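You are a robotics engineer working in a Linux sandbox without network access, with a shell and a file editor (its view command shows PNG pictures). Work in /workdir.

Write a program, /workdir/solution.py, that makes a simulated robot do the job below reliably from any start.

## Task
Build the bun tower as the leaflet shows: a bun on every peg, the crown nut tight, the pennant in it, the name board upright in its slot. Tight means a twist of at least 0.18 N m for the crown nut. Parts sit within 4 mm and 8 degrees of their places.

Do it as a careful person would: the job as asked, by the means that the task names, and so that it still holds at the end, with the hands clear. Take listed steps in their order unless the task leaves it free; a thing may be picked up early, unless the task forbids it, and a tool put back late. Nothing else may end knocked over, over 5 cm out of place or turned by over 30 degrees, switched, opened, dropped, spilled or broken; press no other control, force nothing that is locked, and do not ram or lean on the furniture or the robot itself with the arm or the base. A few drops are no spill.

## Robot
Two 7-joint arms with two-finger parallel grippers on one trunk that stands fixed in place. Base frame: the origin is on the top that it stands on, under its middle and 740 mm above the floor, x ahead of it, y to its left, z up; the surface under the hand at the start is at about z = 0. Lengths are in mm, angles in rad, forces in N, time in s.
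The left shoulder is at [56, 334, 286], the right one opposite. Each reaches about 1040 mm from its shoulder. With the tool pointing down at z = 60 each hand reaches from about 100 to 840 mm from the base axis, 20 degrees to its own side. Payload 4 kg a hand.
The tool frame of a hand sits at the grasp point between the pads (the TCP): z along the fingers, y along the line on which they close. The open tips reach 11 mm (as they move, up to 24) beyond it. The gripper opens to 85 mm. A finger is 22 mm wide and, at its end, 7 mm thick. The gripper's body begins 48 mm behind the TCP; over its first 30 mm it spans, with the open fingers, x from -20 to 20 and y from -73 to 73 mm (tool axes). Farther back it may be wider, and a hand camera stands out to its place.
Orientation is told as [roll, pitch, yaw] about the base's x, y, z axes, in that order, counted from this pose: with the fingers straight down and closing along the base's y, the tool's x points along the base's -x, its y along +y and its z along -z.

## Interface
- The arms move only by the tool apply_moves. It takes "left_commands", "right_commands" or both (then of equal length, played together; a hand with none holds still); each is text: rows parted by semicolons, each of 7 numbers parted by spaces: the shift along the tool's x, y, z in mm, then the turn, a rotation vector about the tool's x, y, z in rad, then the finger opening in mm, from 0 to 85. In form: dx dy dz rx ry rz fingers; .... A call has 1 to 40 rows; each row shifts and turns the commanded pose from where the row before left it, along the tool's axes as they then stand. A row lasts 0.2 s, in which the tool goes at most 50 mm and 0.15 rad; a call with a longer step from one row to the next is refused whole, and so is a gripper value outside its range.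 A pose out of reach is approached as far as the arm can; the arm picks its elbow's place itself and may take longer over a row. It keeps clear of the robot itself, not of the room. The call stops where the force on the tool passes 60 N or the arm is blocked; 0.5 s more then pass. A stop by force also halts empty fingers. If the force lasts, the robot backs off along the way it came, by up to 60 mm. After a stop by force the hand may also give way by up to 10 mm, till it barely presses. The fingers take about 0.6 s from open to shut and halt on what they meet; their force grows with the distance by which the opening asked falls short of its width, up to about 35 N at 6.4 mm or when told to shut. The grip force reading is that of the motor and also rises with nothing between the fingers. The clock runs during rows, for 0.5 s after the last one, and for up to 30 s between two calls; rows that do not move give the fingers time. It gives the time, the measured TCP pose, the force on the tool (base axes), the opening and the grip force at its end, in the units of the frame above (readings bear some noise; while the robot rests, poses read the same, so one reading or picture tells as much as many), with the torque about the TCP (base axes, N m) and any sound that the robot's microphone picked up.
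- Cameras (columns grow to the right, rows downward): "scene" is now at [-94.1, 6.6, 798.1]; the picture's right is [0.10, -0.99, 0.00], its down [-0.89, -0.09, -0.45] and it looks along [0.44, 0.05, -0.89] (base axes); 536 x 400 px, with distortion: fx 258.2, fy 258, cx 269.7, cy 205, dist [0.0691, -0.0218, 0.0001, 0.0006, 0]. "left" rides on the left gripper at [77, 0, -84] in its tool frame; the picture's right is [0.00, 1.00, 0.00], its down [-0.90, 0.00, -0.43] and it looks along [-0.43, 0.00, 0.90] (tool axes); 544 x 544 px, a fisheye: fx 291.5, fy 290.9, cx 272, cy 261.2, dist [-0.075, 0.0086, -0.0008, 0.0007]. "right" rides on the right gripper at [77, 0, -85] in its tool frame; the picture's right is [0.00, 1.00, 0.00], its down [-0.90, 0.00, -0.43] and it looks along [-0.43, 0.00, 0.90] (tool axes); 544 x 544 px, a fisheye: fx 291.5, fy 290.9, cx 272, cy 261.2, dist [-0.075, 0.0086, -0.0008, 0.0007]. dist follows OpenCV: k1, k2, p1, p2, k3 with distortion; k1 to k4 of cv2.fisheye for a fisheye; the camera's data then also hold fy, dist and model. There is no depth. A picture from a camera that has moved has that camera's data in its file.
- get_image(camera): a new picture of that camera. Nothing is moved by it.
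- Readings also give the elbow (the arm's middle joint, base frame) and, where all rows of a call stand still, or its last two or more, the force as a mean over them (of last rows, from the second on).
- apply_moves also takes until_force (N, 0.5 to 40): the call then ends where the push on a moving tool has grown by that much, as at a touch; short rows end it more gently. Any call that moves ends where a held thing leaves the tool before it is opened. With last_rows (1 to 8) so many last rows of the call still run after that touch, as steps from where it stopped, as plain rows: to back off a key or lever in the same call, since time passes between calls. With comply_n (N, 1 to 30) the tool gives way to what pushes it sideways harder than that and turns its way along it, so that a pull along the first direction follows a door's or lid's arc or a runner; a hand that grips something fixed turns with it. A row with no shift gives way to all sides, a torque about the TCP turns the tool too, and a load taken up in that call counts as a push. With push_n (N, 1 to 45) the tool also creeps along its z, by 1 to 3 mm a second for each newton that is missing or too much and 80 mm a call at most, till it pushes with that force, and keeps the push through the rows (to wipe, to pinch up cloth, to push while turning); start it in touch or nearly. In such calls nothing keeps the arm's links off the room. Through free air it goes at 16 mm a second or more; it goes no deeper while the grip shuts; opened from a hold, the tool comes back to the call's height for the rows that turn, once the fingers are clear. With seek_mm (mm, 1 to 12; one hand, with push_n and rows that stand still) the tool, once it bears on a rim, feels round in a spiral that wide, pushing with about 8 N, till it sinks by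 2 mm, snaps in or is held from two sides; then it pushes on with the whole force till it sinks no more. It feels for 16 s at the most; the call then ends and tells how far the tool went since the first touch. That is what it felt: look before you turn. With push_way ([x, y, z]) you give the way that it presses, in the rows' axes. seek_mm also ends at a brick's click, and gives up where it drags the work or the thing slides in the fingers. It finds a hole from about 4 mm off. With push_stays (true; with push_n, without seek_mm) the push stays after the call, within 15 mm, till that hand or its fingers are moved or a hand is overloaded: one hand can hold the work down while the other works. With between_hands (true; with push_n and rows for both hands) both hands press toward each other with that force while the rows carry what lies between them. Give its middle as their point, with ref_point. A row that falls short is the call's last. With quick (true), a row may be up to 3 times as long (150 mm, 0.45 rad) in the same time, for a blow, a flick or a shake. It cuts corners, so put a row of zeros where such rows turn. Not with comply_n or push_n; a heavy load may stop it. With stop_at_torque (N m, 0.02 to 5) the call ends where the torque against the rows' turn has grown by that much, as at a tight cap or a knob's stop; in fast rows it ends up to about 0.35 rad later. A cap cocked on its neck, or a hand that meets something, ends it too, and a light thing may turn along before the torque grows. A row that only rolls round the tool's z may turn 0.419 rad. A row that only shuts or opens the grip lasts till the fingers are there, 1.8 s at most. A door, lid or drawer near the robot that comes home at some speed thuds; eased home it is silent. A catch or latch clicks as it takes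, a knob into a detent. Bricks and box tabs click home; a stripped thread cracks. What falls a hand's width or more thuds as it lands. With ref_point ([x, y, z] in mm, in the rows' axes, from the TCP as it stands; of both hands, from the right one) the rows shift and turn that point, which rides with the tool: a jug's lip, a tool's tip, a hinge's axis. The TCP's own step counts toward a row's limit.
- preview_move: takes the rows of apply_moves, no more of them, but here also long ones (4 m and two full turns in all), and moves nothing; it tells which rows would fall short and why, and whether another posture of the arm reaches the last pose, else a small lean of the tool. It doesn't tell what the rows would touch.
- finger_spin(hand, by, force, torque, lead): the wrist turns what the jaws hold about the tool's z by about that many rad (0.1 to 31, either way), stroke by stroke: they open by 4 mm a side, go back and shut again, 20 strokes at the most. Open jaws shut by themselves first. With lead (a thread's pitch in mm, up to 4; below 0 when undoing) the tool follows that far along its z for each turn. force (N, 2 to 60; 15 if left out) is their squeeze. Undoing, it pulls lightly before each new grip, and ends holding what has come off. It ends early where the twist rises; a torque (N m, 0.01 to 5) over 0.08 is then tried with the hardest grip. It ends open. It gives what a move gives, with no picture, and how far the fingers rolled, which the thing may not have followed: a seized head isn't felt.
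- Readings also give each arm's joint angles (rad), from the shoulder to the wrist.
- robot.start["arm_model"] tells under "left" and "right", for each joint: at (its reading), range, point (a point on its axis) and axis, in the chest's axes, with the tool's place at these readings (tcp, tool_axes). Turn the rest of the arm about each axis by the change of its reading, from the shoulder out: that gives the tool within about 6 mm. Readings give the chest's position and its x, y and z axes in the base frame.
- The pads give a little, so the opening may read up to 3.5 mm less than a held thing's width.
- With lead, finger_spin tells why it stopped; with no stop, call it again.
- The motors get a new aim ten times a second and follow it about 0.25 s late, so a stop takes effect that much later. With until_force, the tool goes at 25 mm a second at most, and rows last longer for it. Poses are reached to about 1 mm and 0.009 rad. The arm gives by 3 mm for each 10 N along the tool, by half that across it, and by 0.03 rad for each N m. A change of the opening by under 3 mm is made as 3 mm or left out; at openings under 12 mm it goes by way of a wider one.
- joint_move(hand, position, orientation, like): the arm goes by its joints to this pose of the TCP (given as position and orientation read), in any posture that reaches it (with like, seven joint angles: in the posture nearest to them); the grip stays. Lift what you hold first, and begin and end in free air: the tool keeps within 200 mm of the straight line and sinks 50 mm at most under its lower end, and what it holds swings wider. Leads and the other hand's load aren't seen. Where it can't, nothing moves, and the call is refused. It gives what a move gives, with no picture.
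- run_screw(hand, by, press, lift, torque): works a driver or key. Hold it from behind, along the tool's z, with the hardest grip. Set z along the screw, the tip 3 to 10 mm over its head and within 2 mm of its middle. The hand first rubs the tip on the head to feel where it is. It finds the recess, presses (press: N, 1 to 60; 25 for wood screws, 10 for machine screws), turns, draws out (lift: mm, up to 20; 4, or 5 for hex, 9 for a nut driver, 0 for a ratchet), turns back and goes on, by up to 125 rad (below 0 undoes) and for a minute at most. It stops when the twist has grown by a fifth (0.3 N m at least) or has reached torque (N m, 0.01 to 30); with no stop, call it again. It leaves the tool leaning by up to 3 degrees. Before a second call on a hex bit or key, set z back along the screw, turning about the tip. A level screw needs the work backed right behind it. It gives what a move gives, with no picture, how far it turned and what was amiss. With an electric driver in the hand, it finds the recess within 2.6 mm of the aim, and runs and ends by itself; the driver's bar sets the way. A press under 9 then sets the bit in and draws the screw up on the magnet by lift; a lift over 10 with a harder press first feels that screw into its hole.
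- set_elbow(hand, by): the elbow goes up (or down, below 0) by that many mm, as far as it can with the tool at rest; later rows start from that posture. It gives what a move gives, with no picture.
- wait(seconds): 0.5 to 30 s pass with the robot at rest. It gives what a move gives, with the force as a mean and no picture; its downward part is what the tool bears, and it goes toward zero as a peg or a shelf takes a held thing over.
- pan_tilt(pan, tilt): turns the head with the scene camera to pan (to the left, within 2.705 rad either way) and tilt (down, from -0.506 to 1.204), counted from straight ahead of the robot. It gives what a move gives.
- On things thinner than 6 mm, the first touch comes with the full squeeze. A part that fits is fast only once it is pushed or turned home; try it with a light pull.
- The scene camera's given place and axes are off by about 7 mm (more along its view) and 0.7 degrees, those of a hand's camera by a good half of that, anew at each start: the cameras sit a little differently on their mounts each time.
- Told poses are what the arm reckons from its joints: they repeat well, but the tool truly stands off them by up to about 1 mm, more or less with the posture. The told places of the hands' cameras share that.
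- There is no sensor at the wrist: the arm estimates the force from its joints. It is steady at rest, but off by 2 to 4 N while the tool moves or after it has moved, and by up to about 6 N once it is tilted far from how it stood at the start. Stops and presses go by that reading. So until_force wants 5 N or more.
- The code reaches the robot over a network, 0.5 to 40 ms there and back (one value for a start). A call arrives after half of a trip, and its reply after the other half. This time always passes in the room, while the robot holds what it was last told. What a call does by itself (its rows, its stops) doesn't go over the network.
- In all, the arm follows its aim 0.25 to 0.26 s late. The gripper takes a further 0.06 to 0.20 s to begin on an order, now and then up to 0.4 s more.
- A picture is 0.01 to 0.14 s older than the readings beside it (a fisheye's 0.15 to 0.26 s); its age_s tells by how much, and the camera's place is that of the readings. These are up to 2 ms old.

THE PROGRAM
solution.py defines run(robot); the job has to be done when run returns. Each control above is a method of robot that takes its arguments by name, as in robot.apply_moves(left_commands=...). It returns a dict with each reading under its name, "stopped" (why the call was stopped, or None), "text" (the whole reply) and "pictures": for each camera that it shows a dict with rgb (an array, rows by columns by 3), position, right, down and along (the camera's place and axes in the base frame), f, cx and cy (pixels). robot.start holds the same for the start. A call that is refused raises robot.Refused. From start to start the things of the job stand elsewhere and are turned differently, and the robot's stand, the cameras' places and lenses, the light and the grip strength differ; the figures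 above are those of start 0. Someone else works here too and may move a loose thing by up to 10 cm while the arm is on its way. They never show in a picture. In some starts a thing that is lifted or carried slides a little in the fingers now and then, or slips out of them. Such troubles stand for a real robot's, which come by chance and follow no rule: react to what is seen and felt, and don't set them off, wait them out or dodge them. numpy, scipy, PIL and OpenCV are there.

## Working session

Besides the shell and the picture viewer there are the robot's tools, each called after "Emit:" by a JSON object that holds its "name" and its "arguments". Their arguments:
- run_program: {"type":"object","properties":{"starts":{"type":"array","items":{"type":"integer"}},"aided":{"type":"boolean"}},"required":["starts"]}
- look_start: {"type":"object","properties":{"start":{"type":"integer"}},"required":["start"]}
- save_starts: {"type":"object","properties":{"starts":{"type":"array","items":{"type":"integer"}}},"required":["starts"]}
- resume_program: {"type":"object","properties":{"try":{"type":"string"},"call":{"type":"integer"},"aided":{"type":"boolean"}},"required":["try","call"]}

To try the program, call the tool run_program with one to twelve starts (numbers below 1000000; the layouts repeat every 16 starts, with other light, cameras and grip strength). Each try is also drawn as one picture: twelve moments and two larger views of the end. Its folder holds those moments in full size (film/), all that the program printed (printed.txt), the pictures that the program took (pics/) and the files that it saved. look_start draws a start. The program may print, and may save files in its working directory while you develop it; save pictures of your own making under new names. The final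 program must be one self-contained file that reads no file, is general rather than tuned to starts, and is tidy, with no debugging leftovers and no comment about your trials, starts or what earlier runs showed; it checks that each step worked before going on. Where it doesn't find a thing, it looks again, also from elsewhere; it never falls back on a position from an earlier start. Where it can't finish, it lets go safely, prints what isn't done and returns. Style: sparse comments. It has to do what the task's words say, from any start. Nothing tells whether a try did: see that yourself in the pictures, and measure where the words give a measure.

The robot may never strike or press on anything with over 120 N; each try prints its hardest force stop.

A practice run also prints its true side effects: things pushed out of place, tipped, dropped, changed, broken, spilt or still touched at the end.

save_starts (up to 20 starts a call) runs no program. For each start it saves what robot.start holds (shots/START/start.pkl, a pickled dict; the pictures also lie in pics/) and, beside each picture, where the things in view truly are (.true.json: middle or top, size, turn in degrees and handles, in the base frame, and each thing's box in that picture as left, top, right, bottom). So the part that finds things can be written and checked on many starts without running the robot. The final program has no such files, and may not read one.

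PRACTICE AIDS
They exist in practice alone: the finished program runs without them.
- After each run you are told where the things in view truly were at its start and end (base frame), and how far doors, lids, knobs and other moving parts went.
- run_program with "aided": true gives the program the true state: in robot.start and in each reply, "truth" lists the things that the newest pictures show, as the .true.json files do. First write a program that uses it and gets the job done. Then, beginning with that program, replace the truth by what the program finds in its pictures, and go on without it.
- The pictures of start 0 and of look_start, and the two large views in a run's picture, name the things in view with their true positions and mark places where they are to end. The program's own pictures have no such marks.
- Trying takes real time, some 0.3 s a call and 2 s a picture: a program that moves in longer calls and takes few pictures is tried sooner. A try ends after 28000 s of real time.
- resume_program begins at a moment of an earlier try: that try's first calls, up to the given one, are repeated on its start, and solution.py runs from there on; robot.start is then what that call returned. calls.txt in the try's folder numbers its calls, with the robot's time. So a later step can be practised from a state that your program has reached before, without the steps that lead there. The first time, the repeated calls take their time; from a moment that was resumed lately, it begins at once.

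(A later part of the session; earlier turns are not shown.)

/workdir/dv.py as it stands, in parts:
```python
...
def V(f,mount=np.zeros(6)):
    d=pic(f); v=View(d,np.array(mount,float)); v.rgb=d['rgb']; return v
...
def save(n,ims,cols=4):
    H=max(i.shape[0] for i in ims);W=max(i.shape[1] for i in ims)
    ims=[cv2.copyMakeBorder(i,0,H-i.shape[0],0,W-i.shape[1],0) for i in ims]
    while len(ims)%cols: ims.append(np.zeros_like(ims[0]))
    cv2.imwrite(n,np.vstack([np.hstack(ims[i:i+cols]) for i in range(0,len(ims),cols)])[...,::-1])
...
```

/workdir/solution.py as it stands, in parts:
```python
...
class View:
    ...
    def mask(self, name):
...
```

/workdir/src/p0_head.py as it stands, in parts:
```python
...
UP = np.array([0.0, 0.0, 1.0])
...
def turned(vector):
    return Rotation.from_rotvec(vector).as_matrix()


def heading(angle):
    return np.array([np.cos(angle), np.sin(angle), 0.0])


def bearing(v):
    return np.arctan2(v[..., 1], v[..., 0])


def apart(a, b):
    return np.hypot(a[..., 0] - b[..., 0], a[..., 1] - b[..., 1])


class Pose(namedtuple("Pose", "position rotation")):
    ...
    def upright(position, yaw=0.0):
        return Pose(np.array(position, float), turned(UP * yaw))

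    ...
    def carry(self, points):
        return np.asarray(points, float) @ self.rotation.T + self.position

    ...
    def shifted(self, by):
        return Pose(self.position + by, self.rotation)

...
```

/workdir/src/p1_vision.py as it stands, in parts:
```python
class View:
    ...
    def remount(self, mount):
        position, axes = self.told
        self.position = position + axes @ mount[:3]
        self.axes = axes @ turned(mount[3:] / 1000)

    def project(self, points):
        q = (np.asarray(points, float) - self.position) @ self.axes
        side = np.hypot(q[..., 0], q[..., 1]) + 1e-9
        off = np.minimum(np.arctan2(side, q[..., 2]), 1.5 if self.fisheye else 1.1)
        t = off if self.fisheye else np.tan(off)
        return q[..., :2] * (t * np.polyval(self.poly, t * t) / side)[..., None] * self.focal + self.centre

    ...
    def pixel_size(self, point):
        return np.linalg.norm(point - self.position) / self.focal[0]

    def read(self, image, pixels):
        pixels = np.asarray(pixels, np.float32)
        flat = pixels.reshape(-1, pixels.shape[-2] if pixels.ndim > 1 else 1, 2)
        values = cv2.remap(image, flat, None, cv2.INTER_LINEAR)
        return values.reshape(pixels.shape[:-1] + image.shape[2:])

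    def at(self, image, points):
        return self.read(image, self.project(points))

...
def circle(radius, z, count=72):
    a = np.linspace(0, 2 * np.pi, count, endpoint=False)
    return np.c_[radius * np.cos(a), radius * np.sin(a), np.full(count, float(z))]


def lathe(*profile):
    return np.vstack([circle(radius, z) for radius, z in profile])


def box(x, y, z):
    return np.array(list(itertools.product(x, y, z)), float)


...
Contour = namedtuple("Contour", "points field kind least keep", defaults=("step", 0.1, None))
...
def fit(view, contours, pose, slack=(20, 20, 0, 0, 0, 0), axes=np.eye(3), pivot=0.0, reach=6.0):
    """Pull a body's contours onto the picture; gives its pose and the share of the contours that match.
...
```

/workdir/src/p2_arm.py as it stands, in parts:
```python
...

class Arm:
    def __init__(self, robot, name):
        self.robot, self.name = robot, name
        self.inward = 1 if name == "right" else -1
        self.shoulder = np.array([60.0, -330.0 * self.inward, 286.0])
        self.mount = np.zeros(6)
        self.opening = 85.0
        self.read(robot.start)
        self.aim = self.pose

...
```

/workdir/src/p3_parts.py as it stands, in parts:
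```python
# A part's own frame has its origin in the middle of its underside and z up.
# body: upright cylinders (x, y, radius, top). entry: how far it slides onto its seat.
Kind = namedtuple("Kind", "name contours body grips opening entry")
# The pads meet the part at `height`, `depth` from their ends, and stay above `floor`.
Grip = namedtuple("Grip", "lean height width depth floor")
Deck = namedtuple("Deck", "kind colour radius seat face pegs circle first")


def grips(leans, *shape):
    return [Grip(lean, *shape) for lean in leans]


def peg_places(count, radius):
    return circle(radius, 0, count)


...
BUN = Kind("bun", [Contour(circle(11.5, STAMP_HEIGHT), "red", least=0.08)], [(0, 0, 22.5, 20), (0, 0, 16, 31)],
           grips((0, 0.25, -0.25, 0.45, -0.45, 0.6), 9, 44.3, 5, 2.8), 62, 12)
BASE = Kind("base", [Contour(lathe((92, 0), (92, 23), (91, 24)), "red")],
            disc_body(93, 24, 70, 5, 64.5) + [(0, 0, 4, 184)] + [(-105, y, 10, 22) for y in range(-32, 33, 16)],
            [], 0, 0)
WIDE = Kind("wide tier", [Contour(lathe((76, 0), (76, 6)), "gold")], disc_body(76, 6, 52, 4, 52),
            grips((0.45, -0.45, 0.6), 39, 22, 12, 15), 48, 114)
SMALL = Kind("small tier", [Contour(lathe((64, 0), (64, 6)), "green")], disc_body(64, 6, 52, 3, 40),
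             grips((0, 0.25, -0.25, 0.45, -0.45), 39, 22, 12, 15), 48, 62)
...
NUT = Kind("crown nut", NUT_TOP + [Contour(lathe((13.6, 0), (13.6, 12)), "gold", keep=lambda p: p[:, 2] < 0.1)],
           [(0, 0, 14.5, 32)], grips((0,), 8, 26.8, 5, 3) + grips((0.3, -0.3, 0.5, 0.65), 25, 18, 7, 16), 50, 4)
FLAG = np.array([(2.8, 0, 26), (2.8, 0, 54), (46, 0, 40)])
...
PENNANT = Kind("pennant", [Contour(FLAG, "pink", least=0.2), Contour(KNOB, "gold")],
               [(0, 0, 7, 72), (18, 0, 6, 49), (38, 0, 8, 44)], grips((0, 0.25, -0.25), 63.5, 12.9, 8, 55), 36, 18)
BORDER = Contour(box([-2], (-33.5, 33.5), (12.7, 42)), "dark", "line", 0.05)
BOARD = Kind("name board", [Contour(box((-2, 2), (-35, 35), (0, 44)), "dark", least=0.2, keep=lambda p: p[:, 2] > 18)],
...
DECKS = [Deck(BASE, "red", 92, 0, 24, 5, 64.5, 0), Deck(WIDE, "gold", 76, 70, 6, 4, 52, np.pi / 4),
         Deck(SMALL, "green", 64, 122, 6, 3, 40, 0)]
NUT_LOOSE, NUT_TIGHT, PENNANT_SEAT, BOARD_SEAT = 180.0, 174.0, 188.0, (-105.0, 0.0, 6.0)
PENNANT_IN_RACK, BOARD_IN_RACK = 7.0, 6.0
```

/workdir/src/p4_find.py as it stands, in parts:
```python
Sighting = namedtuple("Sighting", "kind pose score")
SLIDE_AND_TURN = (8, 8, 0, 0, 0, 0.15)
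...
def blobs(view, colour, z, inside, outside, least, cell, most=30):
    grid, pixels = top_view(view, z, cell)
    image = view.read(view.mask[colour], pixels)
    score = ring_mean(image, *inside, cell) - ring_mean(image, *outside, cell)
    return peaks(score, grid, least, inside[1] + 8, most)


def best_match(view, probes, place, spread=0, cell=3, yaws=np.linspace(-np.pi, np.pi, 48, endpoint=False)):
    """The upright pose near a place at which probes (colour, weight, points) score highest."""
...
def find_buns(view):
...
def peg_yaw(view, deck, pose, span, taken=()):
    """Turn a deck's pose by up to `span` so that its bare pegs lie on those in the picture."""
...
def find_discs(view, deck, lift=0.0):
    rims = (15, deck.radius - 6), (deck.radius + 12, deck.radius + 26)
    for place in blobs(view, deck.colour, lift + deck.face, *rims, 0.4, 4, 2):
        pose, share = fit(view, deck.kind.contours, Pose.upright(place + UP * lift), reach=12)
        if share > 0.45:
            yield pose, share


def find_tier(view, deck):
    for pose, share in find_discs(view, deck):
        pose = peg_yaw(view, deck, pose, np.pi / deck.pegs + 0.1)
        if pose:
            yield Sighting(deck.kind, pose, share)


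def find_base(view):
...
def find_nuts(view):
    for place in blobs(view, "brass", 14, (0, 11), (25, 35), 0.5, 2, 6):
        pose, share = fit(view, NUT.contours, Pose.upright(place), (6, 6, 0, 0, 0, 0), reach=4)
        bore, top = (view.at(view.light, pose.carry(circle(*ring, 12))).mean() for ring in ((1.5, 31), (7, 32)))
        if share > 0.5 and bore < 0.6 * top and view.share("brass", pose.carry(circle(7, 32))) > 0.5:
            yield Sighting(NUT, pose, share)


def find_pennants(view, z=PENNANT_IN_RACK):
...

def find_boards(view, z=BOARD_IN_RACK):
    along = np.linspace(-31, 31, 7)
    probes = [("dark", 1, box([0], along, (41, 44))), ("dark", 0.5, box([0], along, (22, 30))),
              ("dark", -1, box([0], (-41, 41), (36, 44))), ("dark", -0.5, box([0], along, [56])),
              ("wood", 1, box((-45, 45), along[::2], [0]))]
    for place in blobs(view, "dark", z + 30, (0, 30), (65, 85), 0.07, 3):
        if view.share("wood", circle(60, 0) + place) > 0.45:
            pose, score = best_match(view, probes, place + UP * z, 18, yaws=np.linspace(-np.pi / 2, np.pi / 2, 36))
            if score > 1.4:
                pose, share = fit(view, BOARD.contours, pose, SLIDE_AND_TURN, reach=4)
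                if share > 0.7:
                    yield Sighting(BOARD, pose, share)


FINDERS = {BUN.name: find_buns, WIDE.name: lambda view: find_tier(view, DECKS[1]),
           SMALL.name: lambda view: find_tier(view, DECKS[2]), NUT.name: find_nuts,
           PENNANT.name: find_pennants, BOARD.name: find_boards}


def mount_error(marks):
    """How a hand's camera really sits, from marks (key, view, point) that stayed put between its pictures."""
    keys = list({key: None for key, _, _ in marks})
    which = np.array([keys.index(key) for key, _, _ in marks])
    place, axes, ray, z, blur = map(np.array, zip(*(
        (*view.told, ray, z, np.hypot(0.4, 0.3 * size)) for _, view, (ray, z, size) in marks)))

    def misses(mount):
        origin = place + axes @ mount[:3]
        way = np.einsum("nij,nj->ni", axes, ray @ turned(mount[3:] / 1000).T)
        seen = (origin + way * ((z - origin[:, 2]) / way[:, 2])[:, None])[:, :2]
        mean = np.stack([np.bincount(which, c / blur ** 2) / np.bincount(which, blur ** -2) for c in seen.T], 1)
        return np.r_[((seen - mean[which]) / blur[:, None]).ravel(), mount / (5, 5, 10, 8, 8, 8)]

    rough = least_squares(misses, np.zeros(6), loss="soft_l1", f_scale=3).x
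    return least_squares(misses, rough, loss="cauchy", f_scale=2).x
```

```bash
cd /workdir && python3 - <<'E'
s=open('src/p3_parts.py').read()
s=s.replace('''# body: upright cylinders (x, y, radius, top). entry: how far it slides onto its seat.
Kind = namedtuple("Kind", "name contours body grips opening entry")''','''# body: upright cylinders (x, y, radius, top). entry: how far it slides onto its seat.
# turns: how many headings are alike, of the FACINGS that are tried.
Kind = namedtuple("Kind", "name contours body grips opening entry turns")''')
s=s.replace('''Deck = namedtuple("Deck", "kind colour radius seat face pegs circle first")
''','''Deck = namedtuple("Deck", "kind colour radius seat face pegs circle first")
Seat = namedtuple("Seat", "kind deck pose peg", defaults=(None,))
FACINGS = 24
''')
s=s.replace("2.8), 62, 12)","2.8), 62, 12, FACINGS)").replace("[], 0, 0)","[], 0, 0, 1)").replace("48, 114)","48, 114, 4)").replace("48, 62)","48, 62, 3)")
s=s.replace("16), 50, 4)","16),\n           50, 4, FACINGS)").replace("36, 18)","36, 18, 1)")
a=s.index("BORDER ="); b=s.index("SLOT =")
s=s[:a]+'''BOARD_EDGE = Contour(box((-2, 2), (-35, 35), (0, 44)), "dark", least=0.2, keep=lambda p: p[:, 2] > 18)
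BOARD = Kind("name board", [Contour(box([-2], (-33.5, 33.5), (12.7, 42)), "dark", "line", 0.05)],
             [(0, y, 8, 44) for y in range(-27, 28, 18)], grips((0.2, 0.1, 0.35, 0, 0.5), 34, 70, 9, 19), 85, 16, 2)
'''+s[b:]
a=s.index("NUT_LOOSE")
s=s[:a]+'''NUT_LOOSE, NUT_TIGHT, PENNANT_IN_RACK, BOARD_IN_RACK = 180.0, 174.0, 7.0, 6.0


def leaflet():
    """The seats in the order of building, each in the frame of a deck whose x points to its first peg."""
    for level, deck in enumerate(DECKS):
        if level:
            below = DECKS[level - 1]
            yield Seat(deck.kind, level - 1, Pose.upright(UP * (deck.seat - below.seat), deck.first - below.first))
        for peg, place in enumerate(peg_places(deck.pegs, deck.circle)):
            yield Seat(BUN, level, Pose.upright(place + UP * deck.face), peg)
    yield Seat(NUT, 2, Pose.upright(UP * (NUT_LOOSE - DECKS[2].seat)))
    yield Seat(PENNANT, 2, Pose.upright(UP * (NUT_TIGHT + 14 - DECKS[2].seat), -np.pi / 2))
    yield Seat(BOARD, 0, Pose.upright((-105, 0, 6)))


'''
open('src/p3_parts.py','w').write(s)

s=open('src/p4_find.py').read()
a=s.index("def find_boards"); b=s.index("FINDERS =")
s=s[:a]+'''def find_boards(view, z=BOARD_IN_RACK):
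    along = np.linspace(-31, 31, 7)
    lettering = box([-2], np.linspace(-24, 24, 17), np.linspace(22, 37, 6))
    probes = [("dark", 1, box([0], along, (41, 44))), ("dark", 0.5, box([0], along, (22, 30))),
              ("dark", -1, box([0], (-41, 41), (36, 44))), ("dark", -0.5, box([0], along, [56])),
              ("gold", 0.5, lettering[::5])]
    for place in blobs(view, "dark", z + 30, (0, 30), (65, 85), 0.05, 3):
        if view.share("wood", circle(60, 0) + place) > 0.3 and view.share("gold", circle(12, z + 30) + place) > 0.1:
            facing_away = bearing(place - view.position) + np.linspace(-np.pi / 2, np.pi / 2, 36)
            pose, score = best_match(view, probes, place + UP * z, 18, yaws=facing_away)
            pose, share = fit(view, [BOARD_EDGE], pose, SLIDE_AND_TURN, reach=4)
            if view.pixel_size(pose.position) < 0.8:
                pose, share = fit(view, BOARD.contours, pose, SLIDE_AND_TURN, reach=2.5)
            gold, light = (view.at(image, pose.carry(lettering)).mean() for image in (view.field["gold"], view.light))
            if score > 1.0 and share > 0.6 and gold > 0.6 and light < 0.38:
                yield Sighting(BOARD, pose, share)


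'''+s[b:]
s=s.replace('''FINDERS = {BUN.name: find_buns, WIDE.name: lambda view: find_tier(view, DECKS[1]),
           SMALL.name: lambda view: find_tier(view, DECKS[2]), NUT.name: find_nuts,
           PENNANT.name: find_pennants, BOARD.name: find_boards}
''','''def sightings(view):
    return itertools.chain(find_buns(view), find_base(view), find_tier(view, DECKS[1]), find_tier(view, DECKS[2]),
                           find_nuts(view), find_pennants(view), find_boards(view))
''')
a=s.index("def mount_error")
s=s[:a]+'''def mount_error(marks):
    """How a hand's camera really sits, from the rays along which it saw things that stayed put."""
    which, place, axes, ray, z, blur = map(np.array, zip(*marks))
    which = np.unique(which, return_inverse=True)[1]

    def misses(mount):
        origin = place + axes @ mount[:3]
        way = np.einsum("nij,nj->ni", axes, ray @ turned(mount[3:] / 1000).T)
        seen = (origin + way * ((z - origin[:, 2]) / way[:, 2])[:, None])[:, :2]
        mean = np.stack([np.bincount(which, c / blur ** 2) / np.bincount(which, blur ** -2) for c in seen.T], 1)
        return np.r_[((seen - mean[which]) / blur[:, None]).ravel(), mount / (5, 5, 10, 8, 8, 8)]

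    rough = least_squares(misses, np.zeros(6), loss="soft_l1", f_scale=3).x
    return least_squares(misses, rough, loss="cauchy", f_scale=2).x


'''
open('src/p4_find.py','w').write(s)

s=open('src/p2_arm.py').read()
s=s.replace('''class Arm:
''','''def finger_tip(gap):
    return np.interp(gap, (0, 22, 44, 68, 85), (23.7, 24, 21.8, 16.7, 10.6))


def hand_shape(gap):
    """Spheres (x, y, z, radius) in the tool's frame that cover the hand, its camera and the wrist."""
    tip, half = finger_tip(gap), gap / 2
    finger = [(x, half + 3.5, tip - back, 3.6) for x in (-7.5, 0, 7.5) for back in (3.5, 14, 25)]
    for side in (-1, 1):
        finger += [(5 * side, half + 11, tip - 38, 9), (10 * side, half + 22, tip - 52, 10),
                   (10 * side, half / 2 + 14, -60, 10), (5 * side, 55, -72, 15)]
    body = [(0, 0, -95, 38), (0, 0, -130, 40), (77, 0, -84, 24), (55, 0, -115, 24)]
    return np.vstack([finger, np.multiply(finger, (1, -1, 1, 1)), body, box([0], [0], range(-175, -320, -45), [48])])


class Arm:
''')
s=s.replace('''        self.mount = np.zeros(6)
''','''        self.mount, self.marks = np.zeros(6), []
''')
open('src/p2_arm.py','w').write(s.rstrip('\n')+'\n\n\n')
s=open('src/p1_vision.py').read()
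s=s.replace('''def box(x, y, z):
    return np.array(list(itertools.product(x, y, z)), float)''','''def box(*ticks):
    return np.array(list(itertools.product(*ticks)), float)''')
open('src/p1_vision.py','w').write(s)
E
cat > src/p5_table.py <<'E'
class Thing:
    def __init__(self, kind, pose):
        self.kind, self.pose = kind, pose
        self.view, self.coarseness, self.votes, self.stay = None, np.inf, 0.0, 0

    def update(self, view, pose, score):
        size = view.pixel_size(pose.position)
        moved = apart(pose.position, self.pose.position) > 3 + 5 * size
        if moved or size < max(1.2 * self.coarseness, 0.9):
            self.pose, self.coarseness = pose, size
        self.view, self.votes = view, self.votes + score / max(size, 0.8)


def cylinders(kind, pose):
    body = np.array(kind.body, float)
    tops = pose.carry(body[:, [0, 1, 3]])
    return np.c_[tops[:, :2], body[:, 2], tops[:, 2]]


def distance_to(points, posts):
    side = apart(points[..., None, :], posts) - posts[:, 2]
    over = points[..., None, 2] - posts[:, 3]
    distance = np.hypot(np.maximum(side, 0), np.maximum(over, 0)) + np.minimum(np.maximum(side, over), 0)
    return distance.min(axis=-1, initial=500.0)


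class Table:
    """The loose parts, the tower as far as it is built, and the space that has been seen to be free."""
    CELL = 10.0
    VOXELS = np.float32(np.mgrid[-300:850:CELL, -1250:950:CELL, CELL:300:CELL]).transpose(1, 2, 3, 0)
    AHEAD = np.array([heading(angle) for angle in np.linspace(-0.9, 0.9, 19)])

    def __init__(self):
        self.unseen = np.ones(self.VOXELS.shape[:3], bool)
        self.far_edge = np.zeros(len(self.AHEAD))
        self.room = None
        self.things, self.decks, self.built = [], [], []

    def carve(self, view):
        """Whatever lies on a line of sight to bare wood is free."""
        wood = cv2.erode(cv2.medianBlur(np.uint8(view.mask["wood"]), 3), np.ones((5, 5), np.uint8), borderValue=0)
        points = self.VOXELS[self.unseen]
        free = ndimage.map_coordinates(wood, view.project(points).T[::-1], order=0) > 0
        free &= points[:, 2] < view.position[2] - 0.4 * apart(points, view.position)
        self.unseen[self.unseen] = ~free
        top = self.VOXELS[:, :, 0][ndimage.binary_opening(~self.unseen[:, :, 0], iterations=2)]
        self.far_edge = (top @ self.AHEAD.T).max(axis=0, initial=0.0)
        self.room = None

    def account_for(self, kind, pose):
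        columns = apart(self.VOXELS[:, :, 0], pose.position) < 150
        self.unseen[columns] &= distance_to(self.VOXELS[columns], cylinders(kind, pose)) > 24
        self.room = None

    def take_in(self, view):
        """Update everything from the picture of an empty hand; gives the things seen, with their poses in it."""
        self.carve(view)
        self.things = [thing for thing in self.things if not self.is_gone(view, thing)]
        if self.decks:
            self.follow_tower(view)
        seen = []
        for kind, pose, score in sightings(view):
            if self.decks and (kind is BASE or self.hidden_by_tower(view, pose.position + 20 * UP)):
                continue
            near = [t for t in self.things if t.kind is kind and apart(t.pose.position, pose.position) < 30]
            if not near:
                near = [Thing(kind, pose)]
                self.things += near
            near[0].update(view, pose, score)
            self.account_for(kind, near[0].pose)
            seen.append((near[0], pose))
        return seen

    @staticmethod
    def is_gone(view, thing):
        *_, radius, top = thing.kind.body[0]
        probes = thing.pose.carry(circle(0.4 * radius, 0.85 * top))
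        return thing.kind.turns > 2 and view.pixel_size(probes[0]) < 1.6 and view.share("wood", probes) > 0.85

    def hidden_by_tower(self, view, point):
        return distance_to(np.linspace(point, view.position, 60), self.tower(rod=False)).min() < 0

    def candidates(self, kind):
        things = [thing for thing in self.things if thing.kind is kind]
        most = max((thing.votes for thing in things), default=0)
        if kind is not BUN:
            return sorted(things, key=lambda thing: -thing.votes)[:1]
        return sorted(things, key=lambda t: (t.votes < 0.1 * most, apart(t.pose.position, self.decks[0].position)))

    def place_of(self, seat):
        return self.decks[seat.deck] @ seat.pose

    def tower(self, rod=True):
        if not self.decks:
            return np.zeros((0, 4))
        posts = np.vstack([cylinders(BASE, self.decks[0])] + [cylinders(s.kind, self.place_of(s)) for s in self.built])
        return posts if rod else posts[posts[:, 2] > 10]

    def follow_tower(self, view, level=-1):
        """Measure a deck anew and move the whole tower with it; False if it does not show well enough."""
        level %= len(self.decks)
        deck, before = DECKS[level], self.decks[level]
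        size = view.pixel_size(before.position)
        pose, share = fit(view, deck.kind.contours, before, (6, 6, 0, 0, 0, 0), reach=5)
        if share < 0.3:
            found = [pose for pose, _ in find_discs(view, deck, deck.seat) if apart(pose.position, before.position) < 130]
            if not found:
                return False
            pose = Pose(found[0].position, before.rotation)
        shift = pose.position - before.position
        if size < 1.0 or np.linalg.norm(shift) > 3 + 5 * size:
            self.decks = [other.shifted(shift) for other in self.decks]
            taken = [seat.peg for seat in self.built if seat.deck == level and seat.kind is BUN]
            if len(taken) < deck.pegs:
                self.decks[level] = peg_yaw(view, deck, pose, 0.2, taken) or pose
        return True

    def clearance(self, shape, poses, ignore=None):
        """How far a shape of spheres stays from everything, at each of the poses."""
        if self.room is None:
            self.room = ndimage.distance_transform_edt(~self.unseen, sampling=self.CELL)
        points = np.array([pose.carry(shape[:, :3]) for pose in poses])
        posts = np.vstack([self.tower()] + [cylinders(t.kind, t.pose) for t in self.things if t is not ignore])
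        posts = posts[apart(posts[:, None], points[:, 0]).min(axis=1) < 300]
        cells = np.moveaxis((points - self.VOXELS[0, 0, 0]) / self.CELL, -1, 0)
        unknown = ndimage.map_coordinates(self.room, cells, order=1, mode="nearest")
        unknown = np.where(points[..., 2] < 300, unknown, np.inf)
        wall = (self.far_edge - points @ self.AHEAD.T).min(axis=-1) + 15
        return (np.minimum.reduce([distance_to(points, posts), unknown, wall]) - shape[:, 3]).min(axis=1)


E
cat > t14.py <<'E'
from dv import *
import time,sys
def marks_of(view,seen):
    out=[]
    for thing,pose in seen:
        if thing.kind.turns>2:
            point=pose.position+UP*thing.kind.contours[0].points[:,2].max()
            out.append((id(thing),*view.told,(point-view.position)@view.axes,point[2],np.hypot(.4,.3*view.pixel_size(point))))
    return out
ims=[]
for n in (3,15,9,6):
    fs=sorted(glob.glob(f'runs/014_start{n}/pics/*t.png')); vs=[(f[:-4].split('_')[-1],V(f)) for f in fs]
    T=Table(); M={'left':[],'right':[]}; t=time.time(); keep=[]
    for a,v in vs: s=T.take_in(v); keep.append(s); M[a]+=marks_of(v,s)
    t1=time.time()-t; t=time.time()
    mt={a:mount_error(M[a]) for a in M}; print(n,mt,{a:len(M[a]) for a in M},round(t1/len(vs),2),round(time.time()-t,2))
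    T=Table(); T.carve(V(f'runs/014_start{n}/pics/000_scene')); e0=T.far_edge.copy()
    for a,v in vs: v.remount(mt[a]); T.take_in(v)
    print('  ',' '.join(f'{t.kind.name[:4]}({t.pose.position[0]:.0f},{t.pose.position[1]:.0f}|{t.votes:.1f})' for t in sorted(T.things,key=lambda t:t.kind.name)))
    print('   edge',e0[::3].round(),T.far_edge[::3].round())
    H=(T.unseen*np.arange(1,30)).max(2)
    im=cv2.applyColorMap(np.uint8(H*8.7),cv2.COLORMAP_JET)[...,::-1].copy(); im[H==0]=255
    im[((T.VOXELS[:,:,0]@T.AHEAD.T)>T.far_edge).any(-1)]//=2
    im=cv2.resize(im[::-1,::-1],None,fx=3.4,fy=3.4,interpolation=0)
    for t in T.things: cv2.circle(im,(int((945-t.pose.position[1])*.34),int((845-t.pose.position[0])*.34)),int(t.kind.body[0][2]*.34),(0,0,0),1)
    ims.append(im)
save('v/a.png',ims,2)
E
python3 t14.py
```

```text
3 {'left': array([  2.8,   5.4,   3.6,   1.8,   5. , -10.8]), 'right': array([ 0.6, -3.2,  2.3,  0.9, -0.3,  6.2])} {'left': 48, 'right': 42} 0.77 0.02
   base(205,-65|0.5) bun(464,260|3.4) bun(380,258|3.3) bun(354,117|2.8) bun(488,150|3.8) bun(209,225|2.8) bun(400,8|3.5) bun(458,339|3.0) bun(231,137|2.6) bun(326,343|2.7) bun(424,-106|3.1) bun(216,339|2.1) bun(63,171|0.9) crow(280,-451|2.0) crow(182,1133|0.3) name(416,-237|1.5) penn(418,-305|2.6) smal(470,-400|2.4) wide(270,-306|3.9)
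   edge [1324. 1269. 1104.  840.  778.  836.  822.] [1340. 1269. 1104.  840.  798.  875.  966.]
15 {'left': array([ 8.1,  2.5, -6.9, -0.8, -2.5,  1.9]), 'right': array([ 2.2,  3. ,  4.2, -3.3, -2.3,  0.9])} {'left': 12, 'right': 45} 0.59 0.01
   base(283,-572|0.5) bun(341,-123|2.3) bun(455,-200|2.7) bun(444,-319|2.7) bun(315,-309|2.7) bun(307,-390|3.1) bun(205,-265|2.2) bun(237,-83|1.4) bun(170,-177|1.3) bun(5,-156|0.7) bun(164,-404|1.2) bun(35,-579|0.4) bun(3,-498|0.4) name(249,-751|0.7) penn(271,-814|1.6) smal(291,-927|1.4) wide(42,-779|0.9)
   edge [1365. 1223.  975.  660.  625.  533.  398.] [1365. 1223.  975.  670.  655.  581.  593.]
9 {'left': array([  1. ,   0.6, -17. ,   2.4,  -3.2,   2.8]), 'right': array([ 1.7, -1.1,  3.5,  5.3, -3.7,  9.7])} {'left': 31, 'right': 38} 0.72 0.04
   base(384,-292|2.5) bun(434,-61|3.1) bun(344,34|2.5) bun(304,-106|2.5) bun(495,88|2.9) bun(580,41|2.8) bun(348,180|2.8) bun(213,-70|2.2) bun(211,118|1.9) bun(174,-165|1.9) bun(120,129|0.8) bun(126,-43|1.4) bun(215,196|1.8) crow(333,-726|0.9) name(376,-461|1.1) penn(350,-526|0.9) penn(329,-1013|0.2) smal(463,-673|2.2) wide(81,-549|1.6)
   edge [1458. 1347. 1118.  790.  705.  677.  592.] [1464. 1355. 1128.  800.  779.  772.  703.]
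6 {'left': array([ 0.5,  1.3, -6.5,  0.7, -0.6, -5.4]), 'right': array([ 8. ,  4.4,  1.9, -1.4,  1.3, -0.4])} {'left': 41, 'right': 42} 0.7 0.01
   base(393,-4|2.3) bun(336,256|3.5) bun(386,153|3.3) bun(491,141|3.5) bun(486,225|3.5) bun(571,297|3.0) bun(308,336|2.1) bun(215,258|2.9) bun(223,87|2.5) bun(328,452|1.4) bun(194,405|1.7) bun(145,-36|1.6) bun(302,-150|2.7) crow(290,-254|0.8) name(468,-209|1.4) penn(457,-279|2.6) smal(323,-405|3.2) wide(166,-206|3.6)
   edge [1092. 1060.  937.  750.  848.  890.  857.] [1270. 1195. 1019.  790.  900.  984. 1072.]
```

View /workdir/v/a.png

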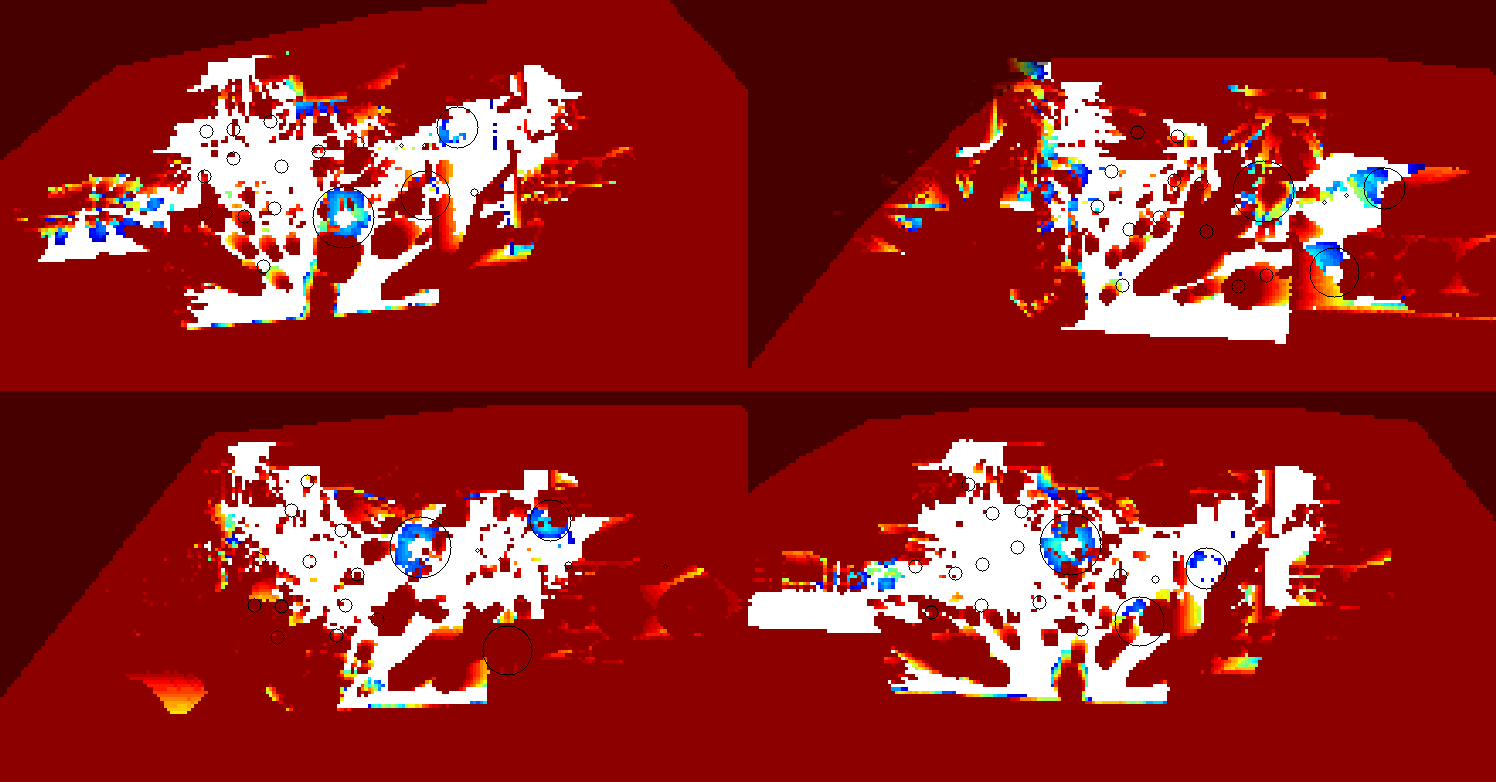

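```bash
cd /workdir && python3 - <<'E'
s=open('src/p5_table.py').read()
a=s.index("    def __init__(self):\n        self.unseen"); b=s.index("    @staticmethod\n    def is_gone")
s=s[:a]+'''    def __init__(self):
        self.free = np.zeros(self.VOXELS.shape[:3], bool)
        self.doubts = np.zeros(self.VOXELS.shape[:3], int)
        self.far_edge = self.room = None
        self.things, self.decks, self.built = [], [], []

    def carve(self, view, seen=()):
        """Whatever lies on a line of sight to bare wood or to a known thing is free."""
        clear = cv2.medianBlur(np.uint8(view.mask["wood"]), 3)
        for thing, pose in seen:
            for x, y, radius, top in cylinders(thing.kind, pose):
                hull = view.project(lathe((radius + 7, 0), (radius + 7, top + 3)) + (x, y, 0))
                cv2.fillConvexPoly(clear, cv2.convexHull(np.int32(hull)), 1)
        clear = cv2.erode(clear, np.ones((5, 5), np.uint8), borderValue=0)
        lit = cv2.erode(cv2.medianBlur(np.uint8(1 - view.mask["dark"]), 7), np.ones((9, 9), np.uint8), borderValue=0)
        open_question = ~self.free
        points = self.VOXELS[open_question]
        pixels = view.project(points).T[::-1]
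        below = points[:, 2] < view.position[2] - 0.4 * apart(points, view.position)
        self.free[open_question] = below & (ndimage.map_coordinates(clear, pixels, order=0) > 0)
        self.doubts[open_question] += below & (ndimage.map_coordinates(lit, pixels, order=0) > 0)
        top = self.VOXELS[:, :, 0][ndimage.binary_opening(self.free[:, :, 0], iterations=2)]
        self.far_edge, self.room = (top @ self.AHEAD.T).max(axis=0, initial=0.0), None

    def solid(self):
        """Voxels that were in sight more than once, never proved free, and stand on others like them."""
        solid = ~self.free & (self.doubts > 1)
        for z in range(1, solid.shape[2]):
            solid[:, :, z] &= ndimage.binary_dilation(solid[:, :, z - 1], np.ones((3, 3)) if z % 2 else None)
        return solid

    def take_in(self, view):
        """Update everything from the picture of an empty hand; gives the things seen, with their poses in it."""
        self.things = [thing for thing in self.things if not self.is_gone(view, thing)]
        if self.decks:
            self.follow_tower(view)
        seen = []
        for kind, pose, score in sightings(view):
            if self.decks and (kind is BASE or self.hidden_by_tower(view, pose.position + 20 * UP)):
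                continue
            near = [t for t in self.things if t.kind is kind and apart(t.pose.position, pose.position) < 30]
            if not near:
                near = [Thing(kind, pose)]
                self.things += near
            near[0].update(view, pose, score)
            seen.append((near[0], pose))
        self.carve(view, seen)
        return seen

'''+s[b:]
s=s.replace("distance_transform_edt(~self.unseen,","distance_transform_edt(~self.solid(),")
open('src/p5_table.py','w').write(s)
s=open('t14.py').read()
s=s.replace("T.unseen","T.solid()").replace("    print('   edge'","    if 0:print('   edge'").replace("    print('  ',' '.join","    if 0:print('  ',' '.join")
open('t14.py','w').write(s)
E
python3 t14.py >/dev/null
```

```text
(no output)
```

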